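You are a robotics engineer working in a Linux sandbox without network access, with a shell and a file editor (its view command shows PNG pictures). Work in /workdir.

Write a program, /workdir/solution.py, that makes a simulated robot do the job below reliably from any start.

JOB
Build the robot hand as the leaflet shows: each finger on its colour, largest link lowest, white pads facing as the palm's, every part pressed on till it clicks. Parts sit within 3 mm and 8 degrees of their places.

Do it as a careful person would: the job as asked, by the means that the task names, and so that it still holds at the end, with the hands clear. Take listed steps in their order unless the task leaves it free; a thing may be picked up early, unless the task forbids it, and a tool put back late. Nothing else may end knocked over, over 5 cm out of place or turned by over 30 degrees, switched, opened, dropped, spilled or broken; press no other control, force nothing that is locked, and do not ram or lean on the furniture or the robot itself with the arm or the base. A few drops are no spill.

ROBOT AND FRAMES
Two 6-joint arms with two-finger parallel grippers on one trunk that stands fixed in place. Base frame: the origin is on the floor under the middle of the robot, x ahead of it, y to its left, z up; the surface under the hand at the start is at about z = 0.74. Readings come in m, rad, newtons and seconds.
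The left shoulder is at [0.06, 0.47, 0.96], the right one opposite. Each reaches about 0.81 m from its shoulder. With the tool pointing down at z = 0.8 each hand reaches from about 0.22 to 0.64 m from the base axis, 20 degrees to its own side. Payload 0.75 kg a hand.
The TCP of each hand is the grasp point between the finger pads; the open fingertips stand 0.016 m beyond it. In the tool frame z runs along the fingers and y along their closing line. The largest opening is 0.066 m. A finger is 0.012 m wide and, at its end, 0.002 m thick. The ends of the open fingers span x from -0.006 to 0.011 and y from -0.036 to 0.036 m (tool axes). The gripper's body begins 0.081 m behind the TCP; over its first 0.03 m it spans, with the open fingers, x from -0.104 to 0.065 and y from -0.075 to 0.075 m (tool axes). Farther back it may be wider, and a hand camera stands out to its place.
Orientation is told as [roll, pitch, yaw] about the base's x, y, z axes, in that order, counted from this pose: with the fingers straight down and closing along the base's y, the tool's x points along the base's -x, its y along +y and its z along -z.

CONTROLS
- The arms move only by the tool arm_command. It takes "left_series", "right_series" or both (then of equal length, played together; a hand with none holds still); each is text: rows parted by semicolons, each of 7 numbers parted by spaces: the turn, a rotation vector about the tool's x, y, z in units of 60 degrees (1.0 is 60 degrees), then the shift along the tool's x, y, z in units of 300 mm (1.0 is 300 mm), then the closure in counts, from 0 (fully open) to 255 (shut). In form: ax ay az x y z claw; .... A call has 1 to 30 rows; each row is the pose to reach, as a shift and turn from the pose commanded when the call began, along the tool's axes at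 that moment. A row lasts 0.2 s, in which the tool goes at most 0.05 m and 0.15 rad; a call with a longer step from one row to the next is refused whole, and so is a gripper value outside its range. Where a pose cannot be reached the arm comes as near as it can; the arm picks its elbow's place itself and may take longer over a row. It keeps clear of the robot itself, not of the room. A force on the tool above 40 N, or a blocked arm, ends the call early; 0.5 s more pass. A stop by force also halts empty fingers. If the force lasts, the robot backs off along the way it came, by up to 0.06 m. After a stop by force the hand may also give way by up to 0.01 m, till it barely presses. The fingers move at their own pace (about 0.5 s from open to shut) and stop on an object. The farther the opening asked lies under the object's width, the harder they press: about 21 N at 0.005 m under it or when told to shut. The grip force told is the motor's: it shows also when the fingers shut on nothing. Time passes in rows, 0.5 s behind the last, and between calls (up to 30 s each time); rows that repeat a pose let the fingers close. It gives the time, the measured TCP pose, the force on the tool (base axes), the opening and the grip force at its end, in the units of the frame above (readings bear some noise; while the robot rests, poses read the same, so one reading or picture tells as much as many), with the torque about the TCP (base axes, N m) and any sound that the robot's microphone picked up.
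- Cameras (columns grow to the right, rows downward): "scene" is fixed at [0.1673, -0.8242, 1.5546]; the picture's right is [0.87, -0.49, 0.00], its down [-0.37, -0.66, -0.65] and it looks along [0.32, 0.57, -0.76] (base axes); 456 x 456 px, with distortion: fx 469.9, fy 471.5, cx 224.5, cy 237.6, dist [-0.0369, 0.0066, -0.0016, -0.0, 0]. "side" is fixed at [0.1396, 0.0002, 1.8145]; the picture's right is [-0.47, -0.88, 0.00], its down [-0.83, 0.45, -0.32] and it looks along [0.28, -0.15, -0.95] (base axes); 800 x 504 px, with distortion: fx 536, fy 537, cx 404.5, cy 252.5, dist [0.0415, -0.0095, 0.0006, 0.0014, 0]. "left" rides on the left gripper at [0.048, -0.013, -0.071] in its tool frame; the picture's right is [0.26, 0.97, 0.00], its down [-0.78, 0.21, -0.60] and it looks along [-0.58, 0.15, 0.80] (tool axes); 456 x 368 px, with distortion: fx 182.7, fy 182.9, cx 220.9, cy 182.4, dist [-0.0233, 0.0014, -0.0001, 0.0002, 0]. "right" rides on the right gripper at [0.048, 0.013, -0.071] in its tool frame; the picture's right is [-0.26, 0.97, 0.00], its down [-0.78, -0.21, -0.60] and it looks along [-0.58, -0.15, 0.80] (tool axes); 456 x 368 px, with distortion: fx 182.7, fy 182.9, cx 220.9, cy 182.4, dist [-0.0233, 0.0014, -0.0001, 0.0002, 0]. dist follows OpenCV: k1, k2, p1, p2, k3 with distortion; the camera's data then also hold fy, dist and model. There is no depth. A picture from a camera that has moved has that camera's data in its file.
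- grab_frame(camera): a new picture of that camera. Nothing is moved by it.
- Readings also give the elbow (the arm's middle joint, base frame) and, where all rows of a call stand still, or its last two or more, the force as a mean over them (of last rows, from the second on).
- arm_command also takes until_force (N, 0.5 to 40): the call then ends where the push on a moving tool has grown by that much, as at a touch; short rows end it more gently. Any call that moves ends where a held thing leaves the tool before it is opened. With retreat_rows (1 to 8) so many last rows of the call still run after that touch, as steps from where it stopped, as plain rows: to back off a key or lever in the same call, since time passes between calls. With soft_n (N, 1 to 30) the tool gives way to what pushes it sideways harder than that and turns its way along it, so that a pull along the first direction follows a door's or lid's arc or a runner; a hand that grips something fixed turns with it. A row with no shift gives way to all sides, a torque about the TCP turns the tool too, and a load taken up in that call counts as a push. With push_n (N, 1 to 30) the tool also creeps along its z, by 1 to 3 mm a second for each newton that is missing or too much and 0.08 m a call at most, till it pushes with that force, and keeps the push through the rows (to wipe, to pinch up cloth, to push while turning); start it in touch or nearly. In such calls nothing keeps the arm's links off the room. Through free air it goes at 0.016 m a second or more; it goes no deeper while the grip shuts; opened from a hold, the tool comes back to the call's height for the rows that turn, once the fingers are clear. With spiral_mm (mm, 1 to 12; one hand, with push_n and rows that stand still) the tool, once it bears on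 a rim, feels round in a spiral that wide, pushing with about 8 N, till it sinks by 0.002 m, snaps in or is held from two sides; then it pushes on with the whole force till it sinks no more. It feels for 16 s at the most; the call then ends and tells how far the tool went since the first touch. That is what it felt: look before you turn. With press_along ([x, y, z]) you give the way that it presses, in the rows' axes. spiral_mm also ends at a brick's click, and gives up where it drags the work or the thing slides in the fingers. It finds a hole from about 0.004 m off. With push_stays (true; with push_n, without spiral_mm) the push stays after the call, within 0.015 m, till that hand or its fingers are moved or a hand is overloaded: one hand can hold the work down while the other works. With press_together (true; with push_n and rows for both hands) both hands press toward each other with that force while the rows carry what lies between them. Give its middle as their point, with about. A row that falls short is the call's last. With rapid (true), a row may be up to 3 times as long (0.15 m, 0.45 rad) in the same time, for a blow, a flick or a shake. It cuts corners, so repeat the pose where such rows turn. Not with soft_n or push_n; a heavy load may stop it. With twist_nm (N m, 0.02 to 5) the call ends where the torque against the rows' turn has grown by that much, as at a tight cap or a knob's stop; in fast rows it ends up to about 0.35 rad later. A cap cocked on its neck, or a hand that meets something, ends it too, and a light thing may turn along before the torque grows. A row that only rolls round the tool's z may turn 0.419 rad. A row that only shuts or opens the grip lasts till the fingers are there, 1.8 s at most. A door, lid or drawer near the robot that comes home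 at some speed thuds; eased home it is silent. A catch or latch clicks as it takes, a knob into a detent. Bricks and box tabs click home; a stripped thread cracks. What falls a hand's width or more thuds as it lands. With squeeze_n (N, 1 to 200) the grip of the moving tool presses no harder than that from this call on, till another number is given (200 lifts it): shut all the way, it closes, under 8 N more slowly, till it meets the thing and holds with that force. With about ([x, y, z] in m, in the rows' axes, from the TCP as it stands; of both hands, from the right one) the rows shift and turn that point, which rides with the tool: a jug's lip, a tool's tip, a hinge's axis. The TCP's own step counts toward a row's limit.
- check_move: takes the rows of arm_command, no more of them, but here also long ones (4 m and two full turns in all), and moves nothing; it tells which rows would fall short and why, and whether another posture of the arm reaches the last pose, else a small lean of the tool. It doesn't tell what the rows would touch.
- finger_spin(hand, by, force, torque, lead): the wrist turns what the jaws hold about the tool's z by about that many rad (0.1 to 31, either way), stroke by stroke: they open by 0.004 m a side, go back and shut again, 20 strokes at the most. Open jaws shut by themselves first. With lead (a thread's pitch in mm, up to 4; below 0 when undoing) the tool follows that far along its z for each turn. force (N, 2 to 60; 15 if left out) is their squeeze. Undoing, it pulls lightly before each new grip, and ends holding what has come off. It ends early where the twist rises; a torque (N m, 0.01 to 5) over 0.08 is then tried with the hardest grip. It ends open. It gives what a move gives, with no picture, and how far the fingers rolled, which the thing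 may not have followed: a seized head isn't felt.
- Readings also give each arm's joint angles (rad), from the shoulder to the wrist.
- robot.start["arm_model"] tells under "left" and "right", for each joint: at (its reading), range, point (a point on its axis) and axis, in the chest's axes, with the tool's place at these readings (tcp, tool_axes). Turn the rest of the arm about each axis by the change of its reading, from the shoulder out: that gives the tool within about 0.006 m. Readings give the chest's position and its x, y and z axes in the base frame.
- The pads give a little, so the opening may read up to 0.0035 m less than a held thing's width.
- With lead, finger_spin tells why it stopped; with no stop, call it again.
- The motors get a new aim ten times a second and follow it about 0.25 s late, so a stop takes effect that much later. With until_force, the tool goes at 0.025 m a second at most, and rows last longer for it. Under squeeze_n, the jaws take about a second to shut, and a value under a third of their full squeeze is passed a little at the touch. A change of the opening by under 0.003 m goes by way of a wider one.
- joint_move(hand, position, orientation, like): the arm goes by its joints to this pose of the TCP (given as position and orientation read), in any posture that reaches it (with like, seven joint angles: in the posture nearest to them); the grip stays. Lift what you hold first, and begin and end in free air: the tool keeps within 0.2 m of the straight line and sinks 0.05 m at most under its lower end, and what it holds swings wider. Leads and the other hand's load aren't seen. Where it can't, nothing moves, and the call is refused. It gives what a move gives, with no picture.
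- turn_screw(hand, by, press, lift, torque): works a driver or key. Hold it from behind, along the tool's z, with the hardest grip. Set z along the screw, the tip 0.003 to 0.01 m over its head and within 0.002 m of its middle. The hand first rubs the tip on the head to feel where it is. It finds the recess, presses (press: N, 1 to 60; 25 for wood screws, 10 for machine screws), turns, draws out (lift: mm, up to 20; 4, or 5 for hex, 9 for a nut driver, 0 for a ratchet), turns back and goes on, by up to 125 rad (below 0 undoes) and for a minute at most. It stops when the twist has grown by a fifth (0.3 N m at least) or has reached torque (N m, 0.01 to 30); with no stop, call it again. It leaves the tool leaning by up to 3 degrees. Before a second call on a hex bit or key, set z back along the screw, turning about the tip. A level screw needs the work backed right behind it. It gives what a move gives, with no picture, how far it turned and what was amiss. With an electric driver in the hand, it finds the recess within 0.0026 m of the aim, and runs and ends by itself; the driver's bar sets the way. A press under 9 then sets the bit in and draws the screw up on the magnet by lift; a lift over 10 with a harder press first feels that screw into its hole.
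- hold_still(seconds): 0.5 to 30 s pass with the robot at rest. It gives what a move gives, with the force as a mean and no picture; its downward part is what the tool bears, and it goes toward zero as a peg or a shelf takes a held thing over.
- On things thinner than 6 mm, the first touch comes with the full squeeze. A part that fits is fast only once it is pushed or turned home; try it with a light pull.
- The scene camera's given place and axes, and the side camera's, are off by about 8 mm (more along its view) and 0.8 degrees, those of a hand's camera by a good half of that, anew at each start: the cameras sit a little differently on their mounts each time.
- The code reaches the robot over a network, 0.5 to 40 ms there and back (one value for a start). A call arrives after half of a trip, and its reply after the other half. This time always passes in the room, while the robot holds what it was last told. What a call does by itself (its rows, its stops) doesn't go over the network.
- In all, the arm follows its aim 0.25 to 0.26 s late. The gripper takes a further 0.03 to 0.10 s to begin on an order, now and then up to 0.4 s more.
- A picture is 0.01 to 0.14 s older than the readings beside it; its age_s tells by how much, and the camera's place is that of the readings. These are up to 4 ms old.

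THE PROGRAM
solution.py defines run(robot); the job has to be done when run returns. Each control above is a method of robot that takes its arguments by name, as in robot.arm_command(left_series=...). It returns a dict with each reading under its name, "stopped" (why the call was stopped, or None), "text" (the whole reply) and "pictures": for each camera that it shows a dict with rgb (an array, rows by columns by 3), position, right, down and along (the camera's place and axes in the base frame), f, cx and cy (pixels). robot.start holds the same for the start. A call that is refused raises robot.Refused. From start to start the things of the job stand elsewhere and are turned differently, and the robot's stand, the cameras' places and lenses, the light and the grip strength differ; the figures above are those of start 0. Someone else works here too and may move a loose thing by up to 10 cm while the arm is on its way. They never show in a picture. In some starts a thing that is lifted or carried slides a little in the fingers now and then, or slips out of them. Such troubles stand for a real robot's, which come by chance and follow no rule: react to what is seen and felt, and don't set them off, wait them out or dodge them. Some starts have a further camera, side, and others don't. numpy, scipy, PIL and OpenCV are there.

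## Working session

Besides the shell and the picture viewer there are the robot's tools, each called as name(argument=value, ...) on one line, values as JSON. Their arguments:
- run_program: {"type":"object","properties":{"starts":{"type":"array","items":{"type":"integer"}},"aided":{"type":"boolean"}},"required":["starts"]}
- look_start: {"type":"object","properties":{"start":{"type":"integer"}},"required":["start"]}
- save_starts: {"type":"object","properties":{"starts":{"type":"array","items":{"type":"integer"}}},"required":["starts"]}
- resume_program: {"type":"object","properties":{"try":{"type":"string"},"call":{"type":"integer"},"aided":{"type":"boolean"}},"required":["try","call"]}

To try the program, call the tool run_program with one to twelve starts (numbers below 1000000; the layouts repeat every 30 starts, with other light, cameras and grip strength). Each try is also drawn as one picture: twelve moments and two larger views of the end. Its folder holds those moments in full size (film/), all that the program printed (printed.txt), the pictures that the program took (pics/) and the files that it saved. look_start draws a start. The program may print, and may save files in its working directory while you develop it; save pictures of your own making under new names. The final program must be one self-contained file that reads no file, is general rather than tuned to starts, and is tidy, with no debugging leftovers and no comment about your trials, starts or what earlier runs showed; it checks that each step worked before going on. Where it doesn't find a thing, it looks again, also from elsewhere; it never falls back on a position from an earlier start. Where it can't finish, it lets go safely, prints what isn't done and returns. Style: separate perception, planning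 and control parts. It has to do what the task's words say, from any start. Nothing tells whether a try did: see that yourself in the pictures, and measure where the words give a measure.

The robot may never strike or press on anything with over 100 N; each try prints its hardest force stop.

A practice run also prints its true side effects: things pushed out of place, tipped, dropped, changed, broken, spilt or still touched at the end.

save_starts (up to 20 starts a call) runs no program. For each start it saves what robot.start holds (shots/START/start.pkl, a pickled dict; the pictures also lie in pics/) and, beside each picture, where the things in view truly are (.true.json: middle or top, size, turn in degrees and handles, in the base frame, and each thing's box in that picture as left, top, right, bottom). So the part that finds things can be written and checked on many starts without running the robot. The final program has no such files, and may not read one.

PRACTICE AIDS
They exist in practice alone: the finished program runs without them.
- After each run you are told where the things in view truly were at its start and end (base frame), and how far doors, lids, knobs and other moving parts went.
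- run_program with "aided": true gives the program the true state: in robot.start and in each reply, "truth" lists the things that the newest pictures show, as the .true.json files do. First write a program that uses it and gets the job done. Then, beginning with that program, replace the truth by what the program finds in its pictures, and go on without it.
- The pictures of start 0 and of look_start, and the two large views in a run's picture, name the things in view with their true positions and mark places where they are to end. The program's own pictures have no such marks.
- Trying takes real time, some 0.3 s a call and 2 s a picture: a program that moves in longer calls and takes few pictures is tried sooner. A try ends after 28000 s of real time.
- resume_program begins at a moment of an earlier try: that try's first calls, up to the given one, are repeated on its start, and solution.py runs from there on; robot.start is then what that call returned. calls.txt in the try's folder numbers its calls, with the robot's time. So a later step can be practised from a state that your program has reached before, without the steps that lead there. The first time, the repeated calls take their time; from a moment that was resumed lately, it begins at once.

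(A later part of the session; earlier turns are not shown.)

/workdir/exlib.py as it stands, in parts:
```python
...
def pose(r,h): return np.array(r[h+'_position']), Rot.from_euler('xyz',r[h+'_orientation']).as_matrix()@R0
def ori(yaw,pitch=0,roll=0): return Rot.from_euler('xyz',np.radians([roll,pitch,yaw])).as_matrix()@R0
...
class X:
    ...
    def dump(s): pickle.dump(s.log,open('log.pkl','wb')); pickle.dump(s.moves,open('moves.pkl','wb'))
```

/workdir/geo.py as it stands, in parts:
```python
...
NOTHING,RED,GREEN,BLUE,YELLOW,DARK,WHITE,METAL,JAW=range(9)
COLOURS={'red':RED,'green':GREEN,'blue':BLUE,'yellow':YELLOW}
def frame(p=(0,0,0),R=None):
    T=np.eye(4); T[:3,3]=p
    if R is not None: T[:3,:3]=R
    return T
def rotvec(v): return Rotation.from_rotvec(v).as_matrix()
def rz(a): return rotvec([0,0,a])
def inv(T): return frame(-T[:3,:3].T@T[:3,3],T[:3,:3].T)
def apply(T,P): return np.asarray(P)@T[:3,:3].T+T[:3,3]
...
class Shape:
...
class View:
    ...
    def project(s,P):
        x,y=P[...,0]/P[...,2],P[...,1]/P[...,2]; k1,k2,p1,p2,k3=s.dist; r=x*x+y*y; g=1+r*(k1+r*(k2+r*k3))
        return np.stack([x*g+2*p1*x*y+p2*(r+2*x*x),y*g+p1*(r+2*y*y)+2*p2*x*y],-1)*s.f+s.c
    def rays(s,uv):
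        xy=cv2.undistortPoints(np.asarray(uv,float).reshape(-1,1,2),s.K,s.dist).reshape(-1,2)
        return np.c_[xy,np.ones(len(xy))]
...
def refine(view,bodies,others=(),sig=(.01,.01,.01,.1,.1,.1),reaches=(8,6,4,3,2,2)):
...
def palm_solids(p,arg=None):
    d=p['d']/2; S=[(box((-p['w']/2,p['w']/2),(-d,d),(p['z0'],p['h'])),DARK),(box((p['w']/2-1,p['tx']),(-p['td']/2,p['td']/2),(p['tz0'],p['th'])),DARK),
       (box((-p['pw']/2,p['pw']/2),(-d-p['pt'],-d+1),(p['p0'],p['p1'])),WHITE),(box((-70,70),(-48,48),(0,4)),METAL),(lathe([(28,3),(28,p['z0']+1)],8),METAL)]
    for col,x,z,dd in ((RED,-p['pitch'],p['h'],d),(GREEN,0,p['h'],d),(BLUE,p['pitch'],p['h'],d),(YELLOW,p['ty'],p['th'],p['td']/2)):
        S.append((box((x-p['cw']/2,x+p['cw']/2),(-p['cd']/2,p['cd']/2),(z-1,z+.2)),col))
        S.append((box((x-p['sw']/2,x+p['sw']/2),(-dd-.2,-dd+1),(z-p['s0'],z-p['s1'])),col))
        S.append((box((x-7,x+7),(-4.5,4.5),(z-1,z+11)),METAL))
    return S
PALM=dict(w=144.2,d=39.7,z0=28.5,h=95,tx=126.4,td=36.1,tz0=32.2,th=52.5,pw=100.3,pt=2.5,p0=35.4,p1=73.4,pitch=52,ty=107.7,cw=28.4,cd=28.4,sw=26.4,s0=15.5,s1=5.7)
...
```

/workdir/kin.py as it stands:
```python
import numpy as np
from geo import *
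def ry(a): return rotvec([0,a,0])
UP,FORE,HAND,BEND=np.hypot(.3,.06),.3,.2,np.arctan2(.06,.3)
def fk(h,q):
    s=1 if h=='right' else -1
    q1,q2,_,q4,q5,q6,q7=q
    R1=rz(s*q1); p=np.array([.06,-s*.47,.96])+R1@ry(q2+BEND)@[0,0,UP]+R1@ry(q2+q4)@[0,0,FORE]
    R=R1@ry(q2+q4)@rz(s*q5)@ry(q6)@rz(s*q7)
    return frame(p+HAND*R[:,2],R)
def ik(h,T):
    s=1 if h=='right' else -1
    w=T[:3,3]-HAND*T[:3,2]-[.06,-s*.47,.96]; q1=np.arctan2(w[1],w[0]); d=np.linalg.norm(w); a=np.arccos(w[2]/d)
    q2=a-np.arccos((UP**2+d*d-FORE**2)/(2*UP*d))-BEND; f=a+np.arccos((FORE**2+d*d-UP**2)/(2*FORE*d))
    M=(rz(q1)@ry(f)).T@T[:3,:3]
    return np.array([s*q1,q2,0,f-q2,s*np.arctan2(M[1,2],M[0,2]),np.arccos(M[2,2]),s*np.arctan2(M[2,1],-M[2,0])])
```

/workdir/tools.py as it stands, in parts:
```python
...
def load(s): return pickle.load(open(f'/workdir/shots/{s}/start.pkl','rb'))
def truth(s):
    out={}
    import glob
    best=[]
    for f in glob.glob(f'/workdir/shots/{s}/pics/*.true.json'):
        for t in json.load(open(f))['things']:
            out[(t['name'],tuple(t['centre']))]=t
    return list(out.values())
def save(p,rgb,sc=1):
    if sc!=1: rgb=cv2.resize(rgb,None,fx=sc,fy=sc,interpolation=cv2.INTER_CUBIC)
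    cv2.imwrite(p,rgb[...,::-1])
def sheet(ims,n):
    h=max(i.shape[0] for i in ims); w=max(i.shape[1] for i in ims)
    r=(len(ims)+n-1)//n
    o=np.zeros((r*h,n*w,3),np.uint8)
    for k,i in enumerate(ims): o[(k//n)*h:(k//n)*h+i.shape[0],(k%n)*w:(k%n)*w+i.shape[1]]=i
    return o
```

View /workdir/v/a.png

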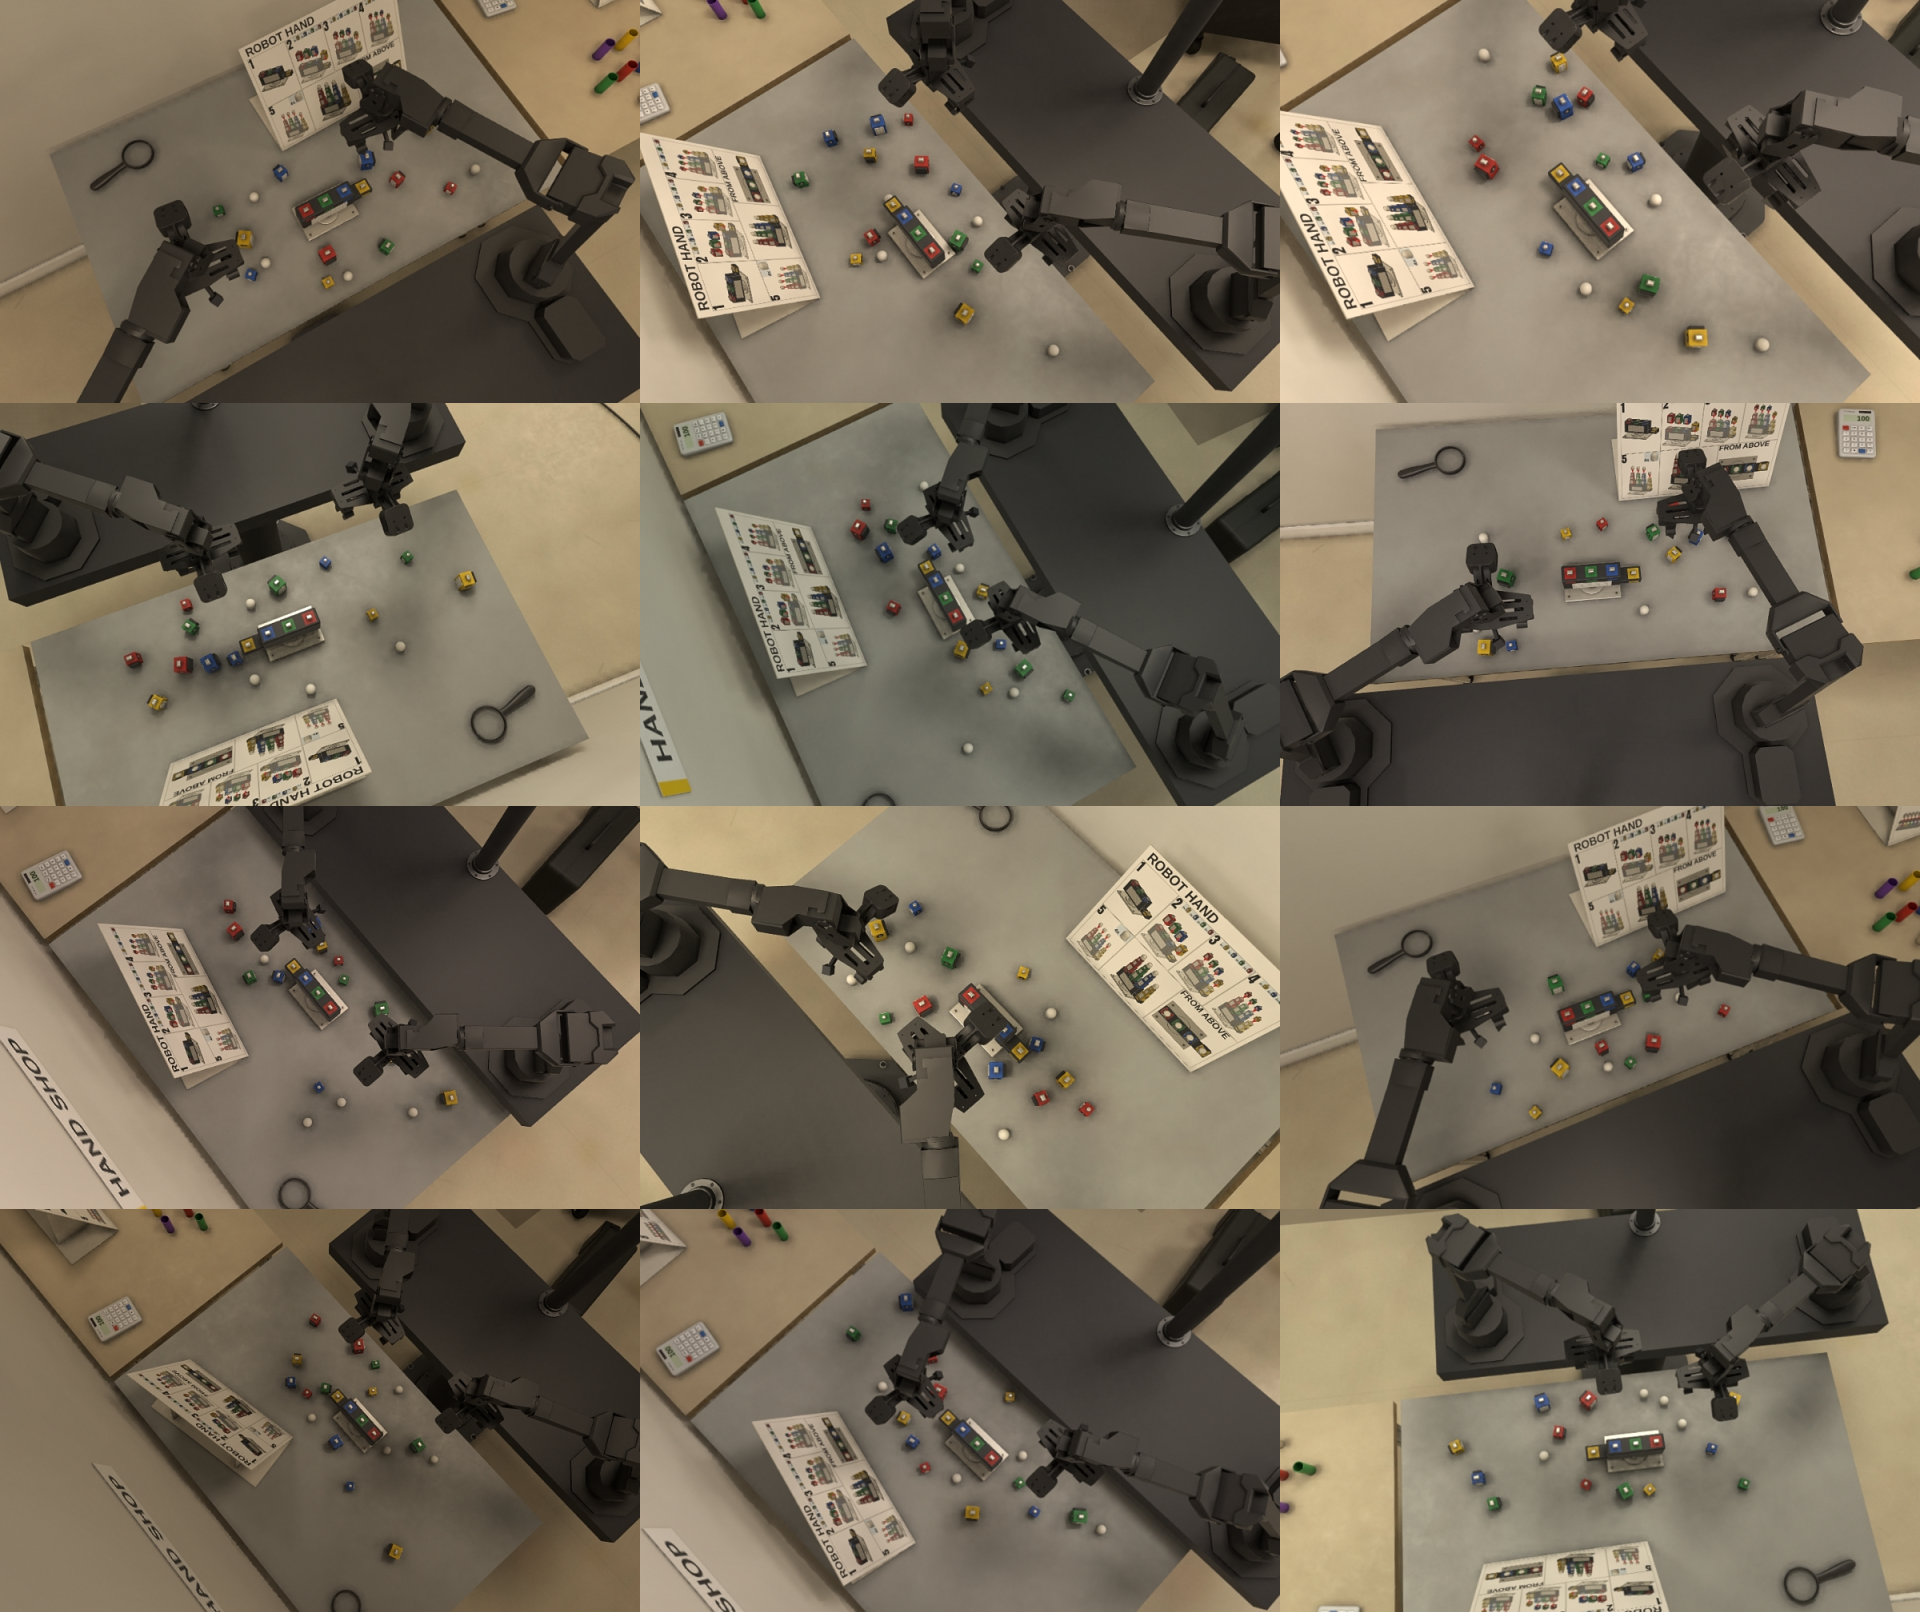

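View /workdir/v/b.png

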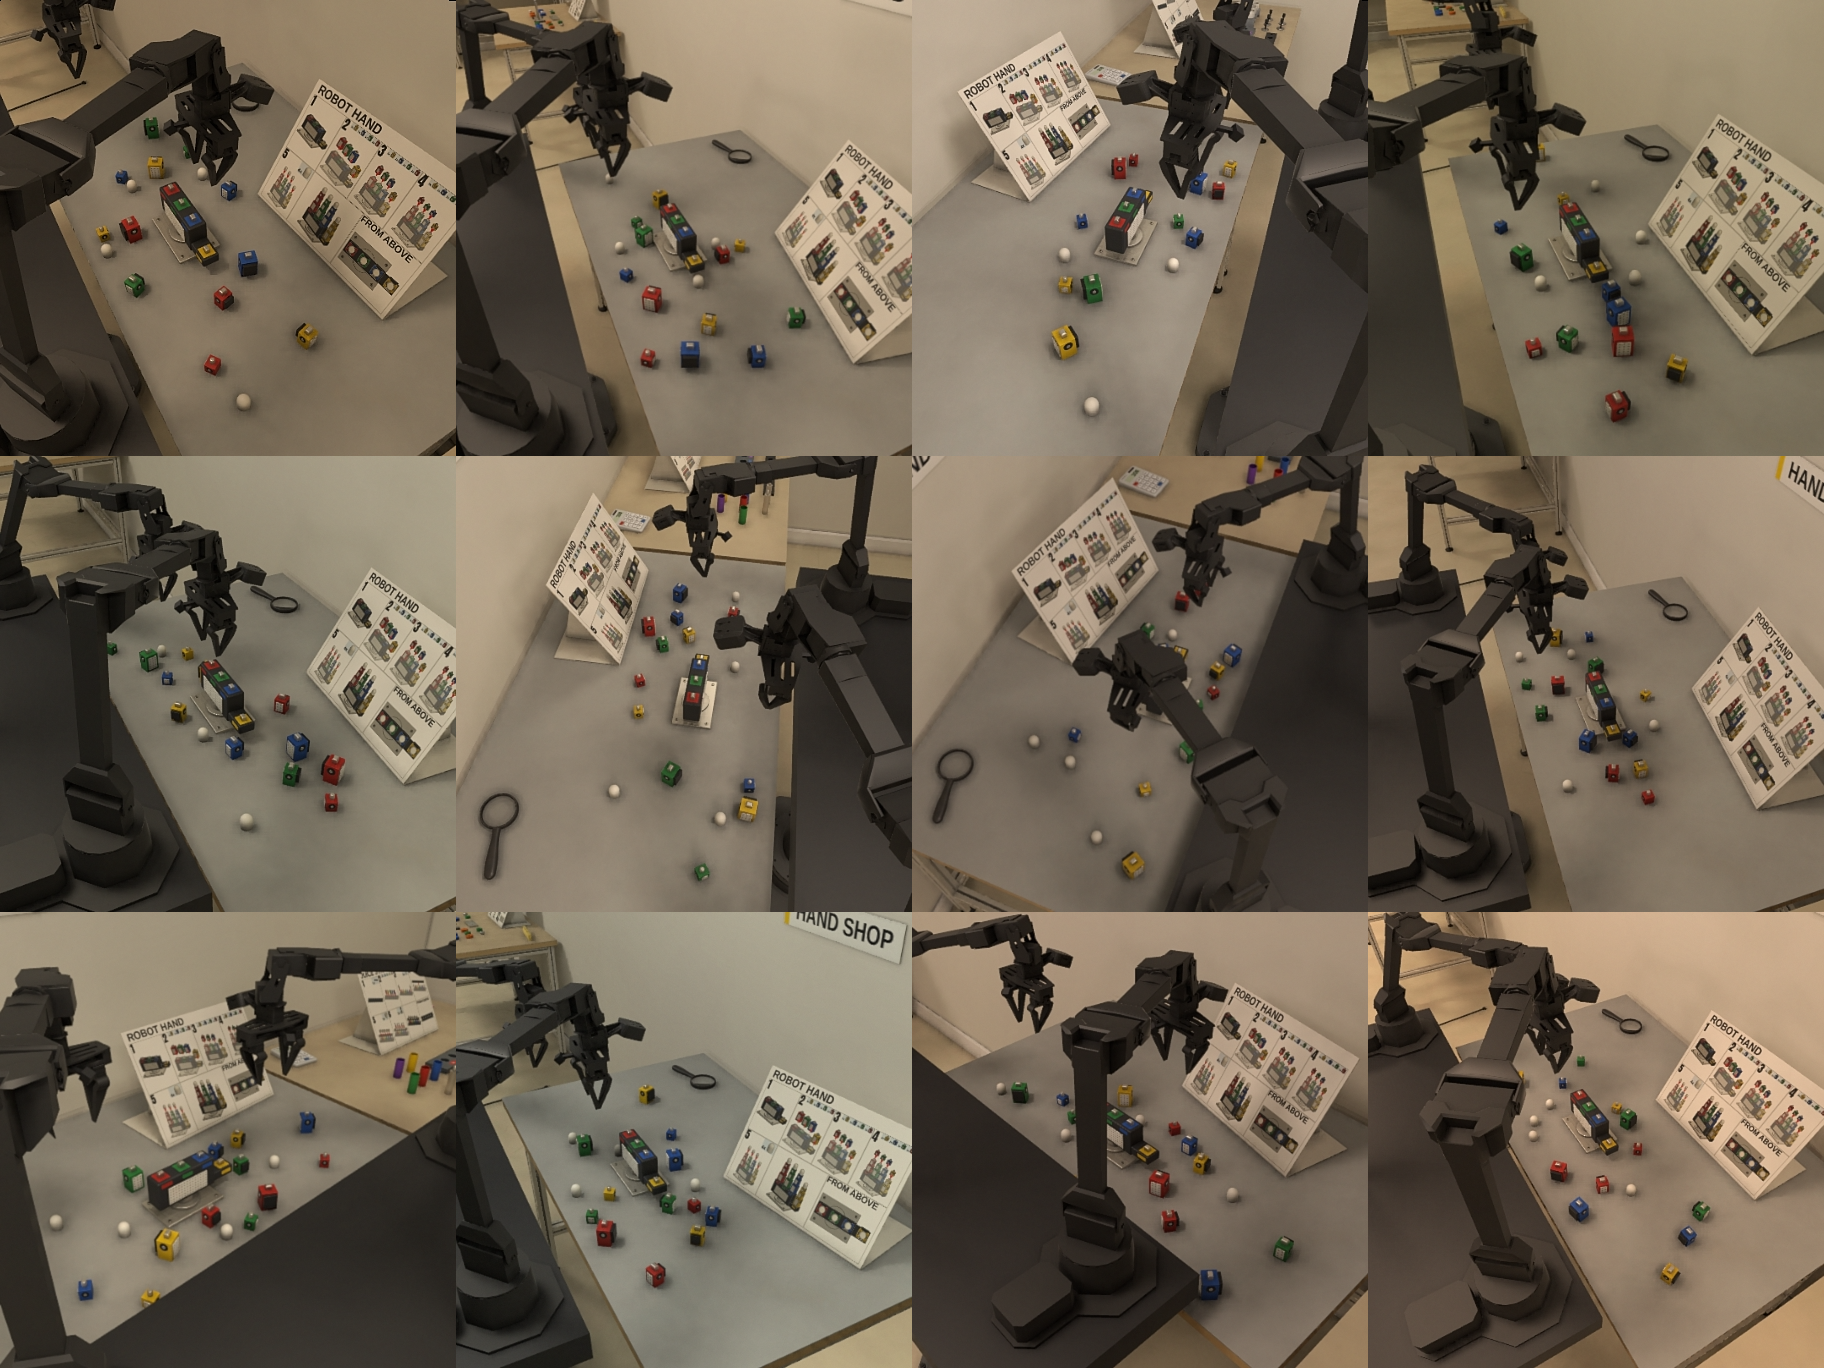

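```bash
cd /workdir && cat > t11.py <<'EOF'
from geo import *; from tools import *
import itertools
from scipy.optimize import least_squares
np.set_printoptions(linewidth=200,suppress=True,precision=3)
def blobs(v,thr=.12):
    out=[]
    ch=v.signal[...,1:]; k=ch.argmax(2)+1; m=ch.max(2)
    sat=m/np.maximum(v.im.max(2),.25)
    for col in range(1,5):
        n,lab,st,ce=cv2.connectedComponentsWithStats(((k==col)&(sat>.3)&(m>.08)).astype(np.uint8))
        out+=[(col,ce[i],st[i,4]) for i in range(1,n) if st[i,4]>12]
    return out
res={}
for s in range(30):
    st=load(s); tr=truth(s); V={}
    for cam in ('side','scene'):
        v=View(st['pictures'][cam]); B=blobs(v); P=[];U=[]
        for t in tr:
            c=t['name'].split()[0]
            if c not in COLOURS: continue
            u=v.project(apply(inv(v.T),t['centre']))
            c=[b for b in B if b[0]==COLOURS[c] and np.linalg.norm(b[1]-u)<18 and b[2]>40]
            if len(c)==1: P.append(t['centre']); U.append(c[0][1])
        P=np.array(P);U=np.array(U)
        f=lambda x:np.r_[(v.project(apply(inv(v.T@frame(x[:3],rotvec(x[3:]))),P))-U).ravel()/1.5,x[:3]/.008,x[3:]/.014]
        x=least_squares(f,np.zeros(6),loss='soft_l1').x; v.T=v.T@frame(x[:3],rotvec(x[3:])); V[cam]=v; v.B=B
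    best=None
    for cam,v in V.items():
        def at(u,z): d=v.T[:3,:3]@v.rays(u)[0]; return v.T[:3,3]+d*(z-v.T[2,3])/d[2]
        C={c:[at(b[1],.7925 if c==YELLOW else .835)[:2] for b in v.B if b[0]==c and b[2]>30] for c in range(1,5)}
        for g in C[GREEN]:
            for b in C[BLUE]:
                if abs(np.linalg.norm(b-g)-.052)>.01: continue
                for y in C[YELLOW]:
                    for r in C[RED]:
                        e=(y-r)/np.linalg.norm(y-r); o=(r+g+b)/3
                        err=sum(np.linalg.norm(p-o-e*k) for p,k in ((r,-.052),(g,0),(b,.052),(y,.1077)))
                        if best is None or err<best[0]: best=(err,cam,o,np.arctan2(e[1],e[0]))
    err,cam,o,a=best; v=V[cam]; W=frame([*o,.74],rz(a)); sh=Shape(palm_solids(PALM))
    M,e=refine(v,[(sh,inv(v.T)@W)],sig=(.004,.004,.004,.01,.01,.01),reaches=(4,3,2,2)); W=v.T@M@inv(v.T)@W
    res[s]=(W,V['side'].T,V['scene'].T)
    P=np.array([t['centre'] for t in tr]); d=np.minimum(np.linalg.norm(P[:,:2]-[.06,.47],axis=1),np.linalg.norm(P[:,:2]-[.06,-.47],axis=1))
    L=apply(inv(W),P)
    print(s,cam,round(err,3),W[:3,3],round(np.degrees(np.arctan2(W[1,0],W[0,0])),1),'n',len(P),'reach',np.sort(d)[-3:],'palm-rel',L[:,:2].min(0),L[:,:2].max(0))
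pickle.dump(res,open('palms.pkl','wb'))
EOF
python t11.py
```

```text
0 side 0.002 [ 0.425 -0.16   0.742] -90.0 n 16 reach [0.629 0.63  0.666] palm-rel [-0.372 -0.175] [0.405 0.148]
1 side 0.002 [ 0.475 -0.061  0.741] -90.1 n 16 reach [0.598 0.633 0.661] palm-rel [-0.389 -0.18 ] [0.376 0.148]
2 side 0.002 [ 0.475 -0.01   0.742] -89.9 n 16 reach [0.573 0.641 0.696] palm-rel [-0.406 -0.17 ] [0.457 0.116]
3 side 0.002 [ 0.474 -0.01   0.741] -90.1 n 16 reach [0.597 0.598 0.727] palm-rel [-0.472 -0.165] [0.387 0.152]
4 side 0.002 [ 0.425 -0.111  0.741] -89.9 n 16 reach [0.543 0.576 0.596] palm-rel [-0.354 -0.159] [0.362 0.127]
5 side 0.003 [ 0.425 -0.11   0.74 ] -90.1 n 16 reach [0.589 0.611 0.653] palm-rel [-0.424 -0.157] [0.419 0.175]
6 side 0.001 [ 0.375 -0.01   0.74 ] -90.3 n 16 reach [0.516 0.551 0.602] palm-rel [-0.437 -0.124] [0.371 0.238]
7 scene 0.002 [ 0.477 -0.109  0.741] -90.1 n 16 reach [0.598 0.617 0.673] palm-rel [-0.331 -0.173] [0.303 0.139]
8 side 0.003 [0.424 0.039 0.742] -90.7 n 16 reach [0.524 0.563 0.613] palm-rel [-0.283 -0.182] [0.432 0.117]
9 side 0.003 [ 0.475 -0.111  0.74 ] -89.9 n 16 reach [0.621 0.636 0.727] palm-rel [-0.346 -0.167] [0.348 0.177]
10 side 0.003 [ 0.375 -0.161  0.742] -89.8 n 16 reach [0.525 0.547 0.616] palm-rel [-0.381 -0.166] [0.477 0.135]
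11 side 0.002 [ 0.425 -0.111  0.741] -90.1 n 16 reach [0.57  0.575 0.611] palm-rel [-0.279 -0.158] [0.469 0.122]
12 side 0.004 [ 0.376 -0.06   0.74 ] -90.8 n 16 reach [0.501 0.522 0.644] palm-rel [-0.459 -0.148] [0.328 0.19 ]
13 scene 0.005 [ 0.477 -0.11   0.742] -91.5 n 16 reach [0.593 0.633 0.665] palm-rel [-0.425 -0.184] [0.476 0.134]
14 side 0.004 [ 0.425 -0.111  0.741] -90.6 n 16 reach [0.611 0.612 0.653] palm-rel [-0.378 -0.122] [0.42  0.157]
15 scene 0.002 [0.425 0.041 0.742] -90.1 n 16 reach [0.56  0.624 0.638] palm-rel [-0.339 -0.186] [0.405 0.22 ]
16 scene 0.01 [ 0.375 -0.112  0.742] -93.7 n 16 reach [0.551 0.552 0.595] palm-rel [-0.324 -0.129] [0.459 0.168]
17 side 0.002 [ 0.376 -0.11   0.743] -89.9 n 16 reach [0.577 0.64  0.681] palm-rel [-0.352 -0.138] [0.481 0.195]
18 side 0.002 [0.425 0.14  0.742] -89.8 n 16 reach [0.617 0.627 0.637] palm-rel [-0.308 -0.186] [0.39  0.246]
19 scene 0.001 [ 0.376 -0.109  0.741] -90.1 n 16 reach [0.571 0.574 0.635] palm-rel [-0.338 -0.123] [0.478 0.164]
20 side 0.005 [0.426 0.138 0.742] -90.9 n 16 reach [0.576 0.595 0.639] palm-rel [-0.346 -0.165] [0.428 0.169]
21 side 0.001 [ 0.475 -0.06   0.738] -90.0 n 16 reach [0.639 0.64  0.687] palm-rel [-0.28  -0.161] [0.408 0.157]
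22 scene 0.018 [ 0.422 -0.058  0.746] -89.8 n 16 reach [0.509 0.525 0.59 ] palm-rel [-0.381 -0.176] [0.479 0.146]
23 scene 0.003 [0.426 0.039 0.742] -90.3 n 16 reach [0.518 0.546 0.595] palm-rel [-0.379 -0.179] [0.472 0.084]
24 side 0.001 [0.425 0.14  0.742] -90.0 n 16 reach [0.551 0.568 0.571] palm-rel [-0.426 -0.147] [0.392 0.129]
25 scene 0.003 [ 0.475 -0.006  0.742] -90.2 n 16 reach [0.602 0.616 0.699] palm-rel [-0.433 -0.171] [0.445 0.186]
26 scene 0.002 [ 0.374 -0.108  0.742] -90.1 n 16 reach [0.589 0.596 0.647] palm-rel [-0.304 -0.164] [0.45 0.25]
27 scene 0.002 [0.376 0.088 0.741] -90.5 n 16 reach [0.539 0.589 0.603] palm-rel [-0.233 -0.157] [0.402 0.164]
28 scene 0.014 [ 0.373 -0.208  0.741] -95.4 n 16 reach [0.507 0.525 0.594] palm-rel [-0.353 -0.166] [0.489 0.142]
29 scene 0.004 [ 0.425 -0.056  0.741] -90.1 n 16 reach [0.602 0.628 0.692] palm-rel [-0.397 -0.167] [0.412 0.182]
```

```bash
cd /workdir && cat > t12.py <<'EOF'
from geo import *; from tools import *
res=pickle.load(open('palms.pkl','rb')); ims=[]
for s in (0,1,2,3,5,7,8,9,14,18,20,24):
    W,T,_=res[s]; v=View(load(s)['pictures']['side']); v.T=T
    p=W[:3,3]
    X,Y=np.meshgrid(np.arange(.65,-.3,-.0025),np.arange(.8,-.8,-.0025),indexing='ij')
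    uv=v.project(apply(inv(T),np.dstack([X+p[0],Y+p[1],0*X+.74]))).astype(np.float32)
    im=cv2.remap(v.rgb,uv[...,0],uv[...,1],cv2.INTER_LINEAR)
    im[20::40,::2]=(0,255,255); im[::2,0::40]=(0,255,255)
    ims.append(im)
save('v/a.png',sheet(ims,3))
EOF
python t12.py
```

```text
(no output)
```

View /workdir/v/a.png

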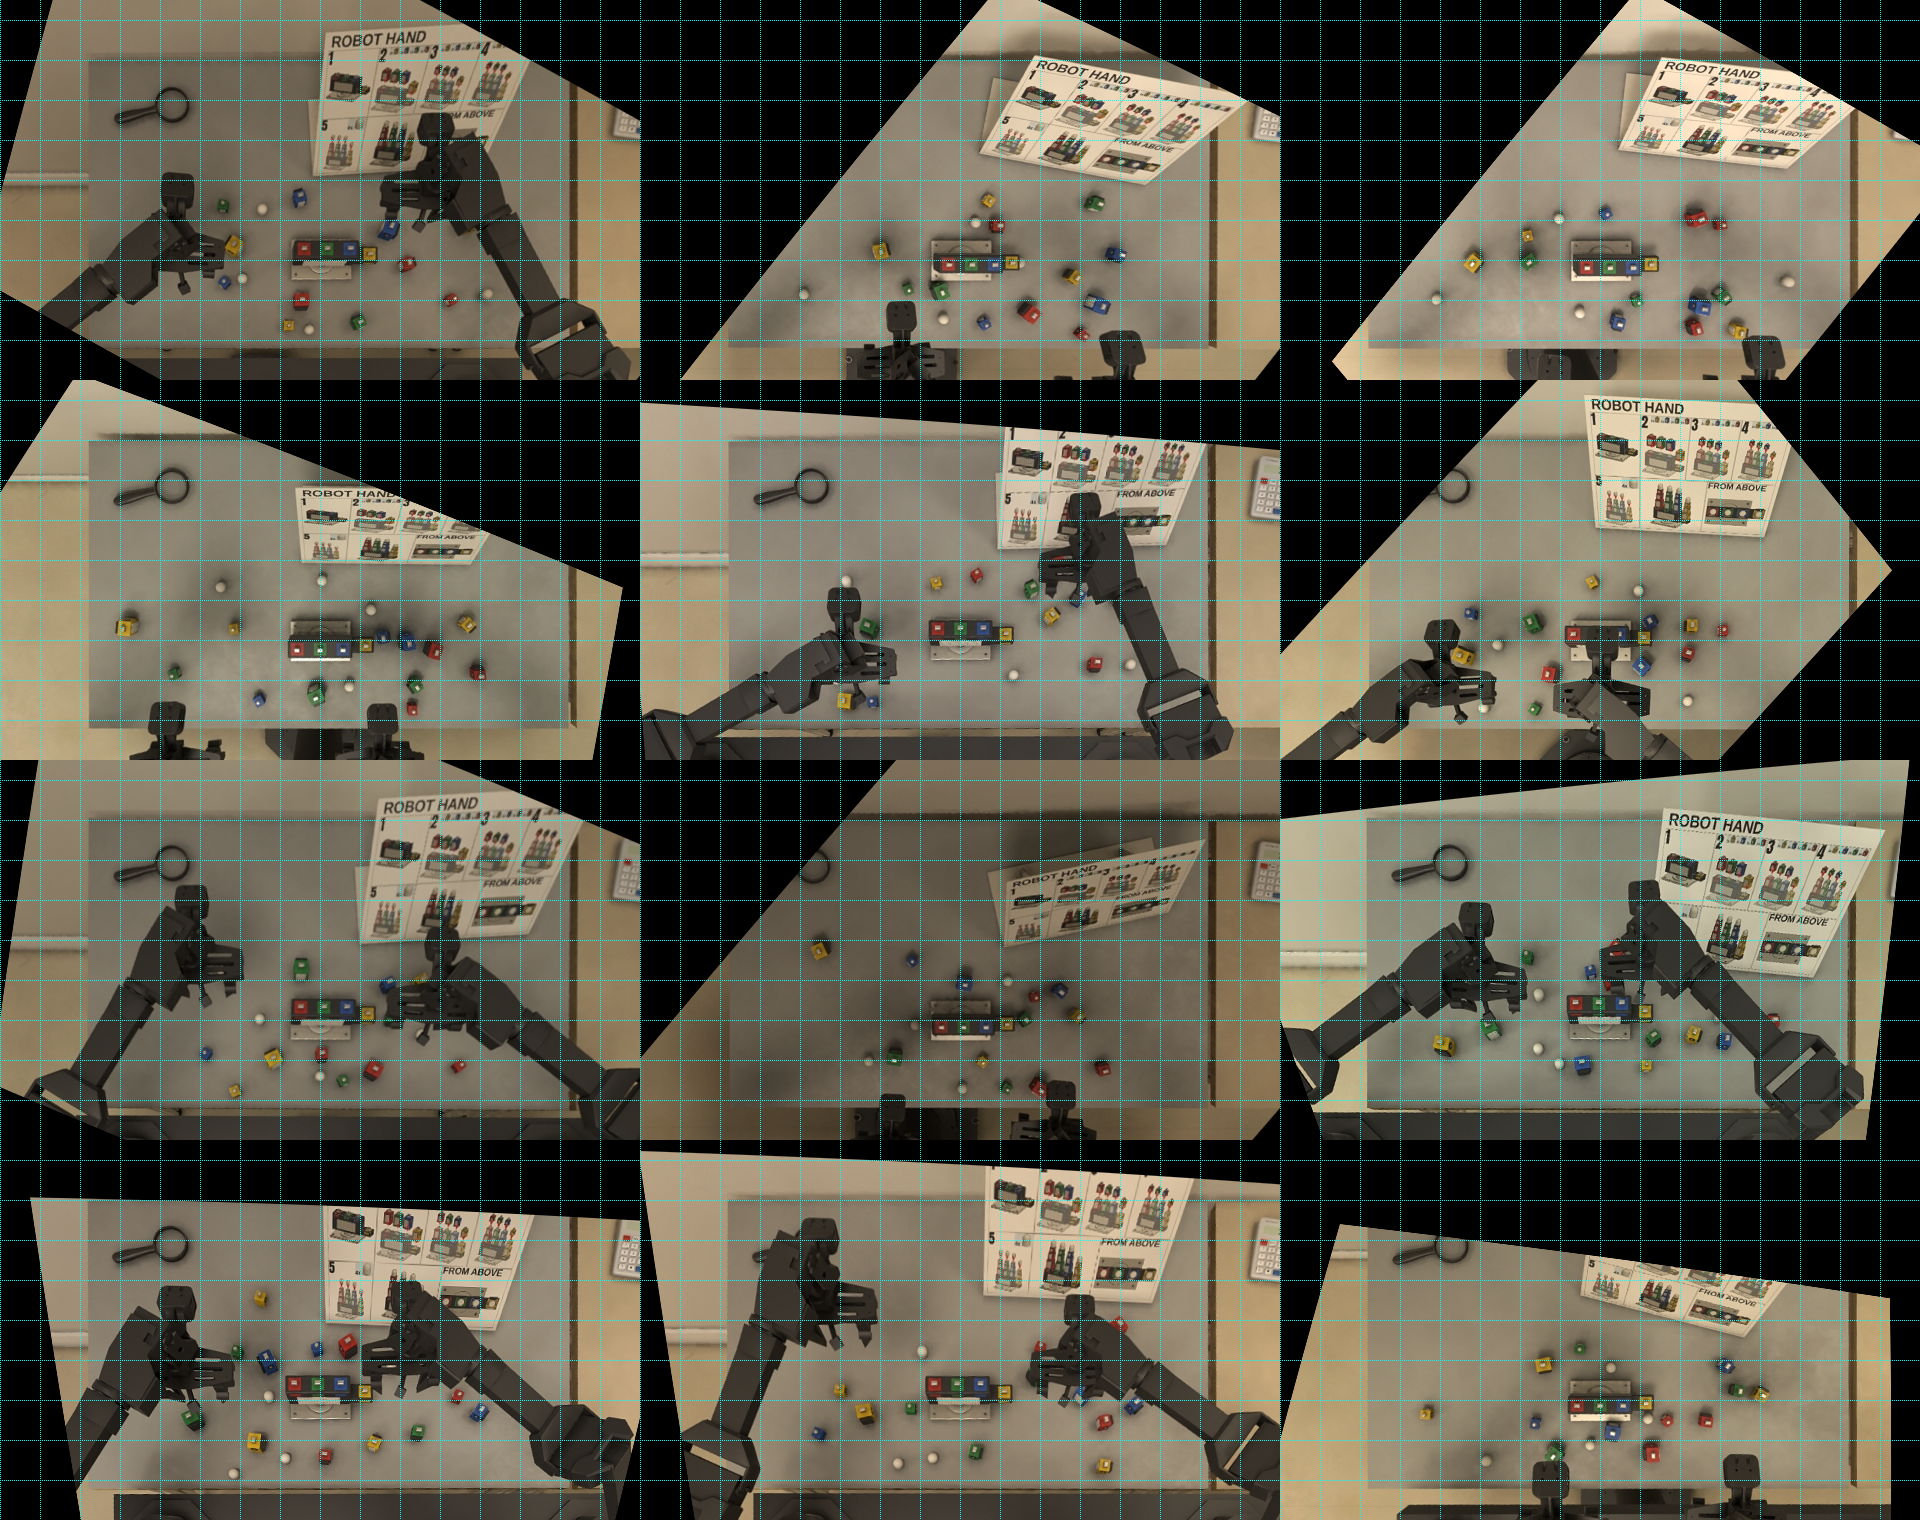

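```bash
cd /workdir && cat > e2.py <<'EOF'
def okq(q): return np.isfinite(q).all() and q[1]<1.15 and .15<q[3]<3 and abs(q[4])<2.9 and .3<q[5]<2.1 and abs(q[6])<2.9
def run(robot):
    rng=np.random.default_rng(int(robot.start['left_position'][0]*1e4)); last={'r':robot.start}; log=[]; press=[]
    def cur(h): return frame(*pose(last['r'],h))
    def travel(h,T,claw=0):
        P=cur(h); q0,q1=ik(h,P),ik(h,T); n=2
        while True:
            Ts=[fk(h,q0+(q1-q0)*k/n) for k in range(n+1)]; D=[inv(a)@b for a,b in zip(Ts,Ts[1:])]
            if max(max(np.linalg.norm(d[:3,3])/.045,np.linalg.norm(Rotation.from_matrix(d[:3,:3]).as_rotvec())/.14) for d in D)<1: break
            n+=1
        Ts=Ts[1:]+[T]
        while Ts:
            part,Ts=Ts[:18],Ts[18:]
            rws=[' '.join('%.5f'%x for x in [*(Rotation.from_matrix((inv(P)@X)[:3,:3]).as_rotvec()/np.radians(60)),*((inv(P)@X)[:3,3]/.3)])+' %d'%claw for X in part]
            last['r']=robot.arm_command(**{h+'_series':';'.join(rws)}); P=part[-1]
            if last['r']['stopped']: print(last['r']['stopped'])
    def pic(c,tag):
        r=robot.grab_frame(camera=c); log.append(dict(cam=c,tag=tag,pic=r['pictures'][c],read={k:v for k,v in last['r'].items() if k not in('pictures','truth','text')}))
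    park={h:frame([.25,s*.6,1.02],ori(s*-20)) for h,s in (('left',1),('right',-1))}
    for h in park: travel(h,park[h])
    for c in robot.start['pictures']: pic(c,'park')
    for h,s in (('left',1),('right',-1)):
        for (x,y,z,yaw,pitch) in ((.3,.42,1.08,0,-20),(.3,.15,1.08,0,-20)):
            travel(h,frame([x,s*y,z],ori(yaw,pitch))); pic(h,'survey')
        n=0
        while n<14:
            T=frame([rng.uniform(.24,.42),s*rng.uniform(-.08,.55),rng.uniform(.9,1.0)],rz(rng.uniform(-np.pi,np.pi))@ori(0,rng.uniform(-25,15)))
            with np.errstate(all='ignore'): q=ik(h,T)
            if not okq(q): continue
            n+=1; travel(h,T); pic(h,'rand')
        travel(h,park[h])
    pickle.dump(log,open('log.pkl','wb'))
EOF
cat exlib.py geo.py kin.py e2.py | grep -v "^from geo" > solution.py
```

```text
(no output)
```

run_program(starts=[0,3,9,18,6], aided=true)

```text
start 0: the program ran to its end; ended at 148 s after 86 calls; force stops 0; side effects: none; picture: runs/008_start0/film.png
truly, at the start (base frame, m): red knuckle middle [0.316, -0.108, 0.768], turned 91.0 degrees; red long link middle [0.409, -0.369, 0.763], turned -165.0 degrees; red short link middle [0.322, -0.478, 0.758], turned -147.0 degrees; fingertip middle [0.375, 0.035, 0.755], turned -175.0 degrees; green knuckle middle [0.507, 0.212, 0.768], turned 69.0 degrees; green long link middle [0.268, -0.248, 0.763], turned -65.0 degrees; green short link middle [0.555, 0.082, 0.758], turned -100.0 degrees; fingertip middle [0.336, -0.565, 0.755], turned -128.0 degrees; blue knuckle middle [0.492, -0.323, 0.768], turned 162.0 degrees; blue long link middle [0.573, -0.105, 0.763], turned -73.0 degrees; blue short link middle [0.365, 0.08, 0.758], turned -134.0 degrees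; fingertip middle [0.25, -0.129, 0.755], turned 157.0 degrees; yellow knuckle middle [0.452, 0.055, 0.768], turned -32.0 degrees; yellow long link middle [0.502, -0.517, 0.763], turned 13.0 degrees; yellow short link middle [0.26, -0.078, 0.758], turned 88.0 degrees; fingertip middle [0.546, -0.014, 0.755], turned -15.0 degrees
truly, at the end (base frame, m): red knuckle middle [0.316, -0.108, 0.768], turned 91.0 degrees; red long link middle [0.409, -0.369, 0.763], turned -165.0 degrees; red short link middle [0.322, -0.478, 0.758], turned -147.0 degrees; fingertip middle [0.375, 0.035, 0.755], turned -175.0 degrees; green knuckle middle [0.507, 0.212, 0.768], turned 69.0 degrees; green long link middle [0.268, -0.248, 0.763], turned -65.0 degrees; green short link middle [0.555, 0.082, 0.758], turned -100.0 degrees; fingertip middle [0.336, -0.565, 0.755], turned -128.0 degrees; blue knuckle middle [0.492, -0.323, 0.768], turned 162.0 degrees; blue long link middle [0.573, -0.105, 0.763], turned -73.0 degrees; blue short link middle [0.365, 0.08, 0.758], turned -134.0 degrees; fingertip middle [0.25, -0.129, 0.755], turned 157.0 degrees; yellow knuckle middle [0.452, 0.055, 0.768], turned -32.0 degrees; yellow long link middle [0.502, -0.517, 0.763], turned 13.0 degrees; yellow short link middle [0.26, -0.078, 0.758], turned 88.0 degrees; fingertip middle [0.546, -0.014, 0.755], turned -15.0 degrees

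start 3: the program ran to its end; ended at 121 s after 79 calls; force stops 0; side effects: none; picture: runs/008_start3/film.png
truly, at the start (base frame, m): red knuckle middle [0.458, -0.285, 0.768], turned -16.0 degrees; red long link middle [0.4, -0.397, 0.763], turned -86.0 degrees; red short link middle [0.309, -0.237, 0.758], turned 1.0 degrees; fingertip middle [0.61, 0.235, 0.755], turned -86.0 degrees; green knuckle middle [0.347, -0.001, 0.768], turned 115.0 degrees; green long link middle [0.37, -0.241, 0.763], turned 36.0 degrees; green short link middle [0.397, 0.349, 0.758], turned 18.0 degrees; fingertip middle [0.554, -0.135, 0.755], turned -43.0 degrees; blue knuckle middle [0.478, -0.22, 0.768], turned 9.0 degrees; blue long link middle [0.489, -0.164, 0.763], turned -173.0 degrees; blue short link middle [0.331, 0.142, 0.758], turned -150.0 degrees; fingertip middle [0.626, -0.014, 0.755], turned 164.0 degrees; yellow knuckle middle [0.514, 0.462, 0.768], turned -5.0 degrees; yellow long link middle [0.518, -0.37, 0.763], turned 134.0 degrees; yellow short link middle [0.508, 0.201, 0.758], turned 9.0 degrees; fingertip middle [0.366, -0.081, 0.755], turned -29.0 degrees
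truly, at the end (base frame, m): red knuckle middle [0.458, -0.285, 0.768], turned -16.0 degrees; red long link middle [0.4, -0.397, 0.763], turned -86.0 degrees; red short link middle [0.309, -0.237, 0.758], turned 1.0 degrees; fingertip middle [0.61, 0.235, 0.755], turned -86.0 degrees; green knuckle middle [0.347, -0.001, 0.768], turned 115.0 degrees; green long link middle [0.37, -0.241, 0.763], turned 36.0 degrees; green short link middle [0.397, 0.349, 0.758], turned 18.0 degrees; fingertip middle [0.554, -0.135, 0.755], turned -43.0 degrees; blue knuckle middle [0.478, -0.22, 0.768], turned 9.0 degrees; blue long link middle [0.489, -0.164, 0.763], turned -173.0 degrees; blue short link middle [0.331, 0.142, 0.758], turned -150.0 degrees; fingertip middle [0.626, -0.014, 0.755], turned 164.0 degrees; yellow knuckle middle [0.514, 0.462, 0.768], turned -5.0 degrees; yellow long link middle [0.518, -0.37, 0.763], turned 134.0 degrees; yellow short link middle [0.508, 0.201, 0.758], turned 9.0 degrees; fingertip middle [0.366, -0.081, 0.755], turned -29.0 degrees

start 9: the program ran to its end; ended at 166 s after 90 calls; force stops 0; side effects: none; picture: runs/008_start9/film.png
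truly, at the start (base frame, m): red knuckle middle [0.315, -0.304, 0.768], turned -124.0 degrees; red long link middle [0.36, -0.46, 0.763], turned -76.0 degrees; red short link middle [0.536, -0.293, 0.758], turned 102.0 degrees; fingertip middle [0.465, 0.003, 0.755], turned -82.0 degrees; green knuckle middle [0.389, 0.054, 0.768], turned -99.0 degrees; green long link middle [0.481, -0.266, 0.763], turned 40.0 degrees; green short link middle [0.309, -0.224, 0.758], turned -31.0 degrees; fingertip middle [0.308, -0.113, 0.755], turned 145.0 degrees; blue knuckle middle [0.571, -0.118, 0.768], turned -100.0 degrees; blue long link middle [0.552, -0.355, 0.763], turned -129.0 degrees; blue short link middle [0.624, 0.011, 0.758], turned -138.0 degrees; fingertip middle [0.376, 0.118, 0.755], turned 135.0 degrees; yellow knuckle middle [0.651, 0.235, 0.768], turned -155.0 degrees; yellow long link middle [0.488, -0.398, 0.763], turned 136.0 degrees; yellow short link middle [0.376, -0.163, 0.758], turned 144.0 degrees; fingertip middle [0.574, -0.225, 0.755], turned -110.0 degrees
truly, at the end (base frame, m): red knuckle middle [0.315, -0.304, 0.768], turned -124.0 degrees; red long link middle [0.36, -0.46, 0.763], turned -76.0 degrees; red short link middle [0.536, -0.293, 0.758], turned 102.0 degrees; fingertip middle [0.465, 0.003, 0.755], turned -82.0 degrees; green knuckle middle [0.389, 0.054, 0.768], turned -99.0 degrees; green long link middle [0.481, -0.266, 0.763], turned 40.0 degrees; green short link middle [0.309, -0.224, 0.758], turned -31.0 degrees; fingertip middle [0.308, -0.113, 0.755], turned 145.0 degrees; blue knuckle middle [0.571, -0.118, 0.768], turned -100.0 degrees; blue long link middle [0.552, -0.355, 0.763], turned -129.0 degrees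; blue short link middle [0.624, 0.011, 0.758], turned -138.0 degrees; fingertip middle [0.376, 0.118, 0.755], turned 135.0 degrees; yellow knuckle middle [0.651, 0.235, 0.768], turned -155.0 degrees; yellow long link middle [0.488, -0.398, 0.763], turned 136.0 degrees; yellow short link middle [0.376, -0.163, 0.758], turned 144.0 degrees; fingertip middle [0.574, -0.225, 0.755], turned -110.0 degrees

start 18: the program ran to its end; ended at 122 s after 80 calls; force stops 0; side effects: none; picture: runs/008_start18/film.png
truly, at the start (base frame, m): red knuckle middle [0.543, 0.07, 0.768], turned 123.0 degrees; red long link middle [0.278, 0.128, 0.763], turned 84.0 degrees; red short link middle [0.427, -0.197, 0.758], turned 159.0 degrees; fingertip middle [0.276, 0.225, 0.755], turned -146.0 degrees; green knuckle middle [0.367, 0.447, 0.768], turned 116.0 degrees; green long link middle [0.335, -0.098, 0.763], turned 80.0 degrees; green short link middle [0.537, 0.344, 0.758], turned 164.0 degrees; fingertip middle [0.496, -0.034, 0.755], turned 107.0 degrees; blue knuckle middle [0.507, 0.267, 0.768], turned 25.0 degrees; blue long link middle [0.385, -0.25, 0.763], turned 146.0 degrees; blue short link middle [0.546, 0.147, 0.758], turned 110.0 degrees; fingertip middle [0.428, 0.265, 0.755], turned -1.0 degrees; yellow knuckle middle [0.311, 0.293, 0.768], turned 173.0 degrees; yellow long link middle [0.312, 0.007, 0.763], turned -112.0 degrees; yellow short link middle [0.67, 0.285, 0.758], turned 72.0 degrees; fingertip middle [0.238, 0.352, 0.755], turned 62.0 degrees
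truly, at the end (base frame, m): red knuckle middle [0.543, 0.07, 0.768], turned 123.0 degrees; red long link middle [0.278, 0.128, 0.763], turned 84.0 degrees; red short link middle [0.427, -0.197, 0.758], turned 159.0 degrees; fingertip middle [0.276, 0.225, 0.755], turned -146.0 degrees; green knuckle middle [0.367, 0.447, 0.768], turned 116.0 degrees; green long link middle [0.335, -0.098, 0.763], turned 80.0 degrees; green short link middle [0.537, 0.344, 0.758], turned 164.0 degrees; fingertip middle [0.496, -0.034, 0.755], turned 107.0 degrees; blue knuckle middle [0.507, 0.267, 0.768], turned 25.0 degrees; blue long link middle [0.385, -0.25, 0.763], turned 146.0 degrees; blue short link middle [0.546, 0.147, 0.758], turned 110.0 degrees; fingertip middle [0.428, 0.265, 0.755], turned -1.0 degrees; yellow knuckle middle [0.311, 0.293, 0.768], turned 173.0 degrees; yellow long link middle [0.312, 0.007, 0.763], turned -112.0 degrees; yellow short link middle [0.67, 0.285, 0.758], turned 72.0 degrees; fingertip middle [0.238, 0.352, 0.755], turned 62.0 degrees

start 6: the program ran to its end; ended at 129 s after 81 calls; force stops 0; side effects: none; picture: runs/008_start6/film.png
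truly, at the start (base frame, m): red knuckle middle [0.436, -0.31, 0.768], turned 5.0 degrees; red long link middle [0.402, -0.382, 0.763], turned 47.0 degrees; red short link middle [0.261, -0.057, 0.758], turned 144.0 degrees; fingertip middle [0.614, 0.235, 0.755], turned 48.0 degrees; green knuckle middle [0.26, 0.125, 0.768], turned 150.0 degrees; green long link middle [0.488, -0.181, 0.763], turned -104.0 degrees; green short link middle [0.285, -0.006, 0.758], turned 29.0 degrees; fingertip middle [0.422, -0.196, 0.755], turned -115.0 degrees; blue knuckle middle [0.25, -0.183, 0.768], turned 158.0 degrees; blue long link middle [0.423, -0.13, 0.763], turned -148.0 degrees; blue short link middle [0.53, 0.183, 0.758], turned -93.0 degrees; fingertip middle [0.375, 0.396, 0.755], turned -156.0 degrees; yellow knuckle middle [0.277, 0.427, 0.768], turned -119.0 degrees; yellow long link middle [0.273, -0.119, 0.763], turned -18.0 degrees; yellow short link middle [0.32, 0.253, 0.758], turned -143.0 degrees; fingertip middle [0.509, 0.252, 0.755], turned 107.0 degrees
truly, at the end (base frame, m): red knuckle middle [0.436, -0.31, 0.768], turned 5.0 degrees; red long link middle [0.402, -0.382, 0.763], turned 47.0 degrees; red short link middle [0.261, -0.057, 0.758], turned 144.0 degrees; fingertip middle [0.614, 0.235, 0.755], turned 48.0 degrees; green knuckle middle [0.26, 0.125, 0.768], turned 150.0 degrees; green long link middle [0.488, -0.181, 0.763], turned -104.0 degrees; green short link middle [0.285, -0.006, 0.758], turned 29.0 degrees; fingertip middle [0.422, -0.196, 0.755], turned -115.0 degrees; blue knuckle middle [0.25, -0.183, 0.768], turned 158.0 degrees; blue long link middle [0.423, -0.13, 0.763], turned -148.0 degrees; blue short link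 middle [0.53, 0.183, 0.758], turned -93.0 degrees; fingertip middle [0.375, 0.396, 0.755], turned -156.0 degrees; yellow knuckle middle [0.277, 0.427, 0.768], turned -119.0 degrees; yellow long link middle [0.273, -0.119, 0.763], turned -18.0 degrees; yellow short link middle [0.32, 0.253, 0.758], turned -143.0 degrees; fingertip middle [0.509, 0.252, 0.755], turned 107.0 degrees
```

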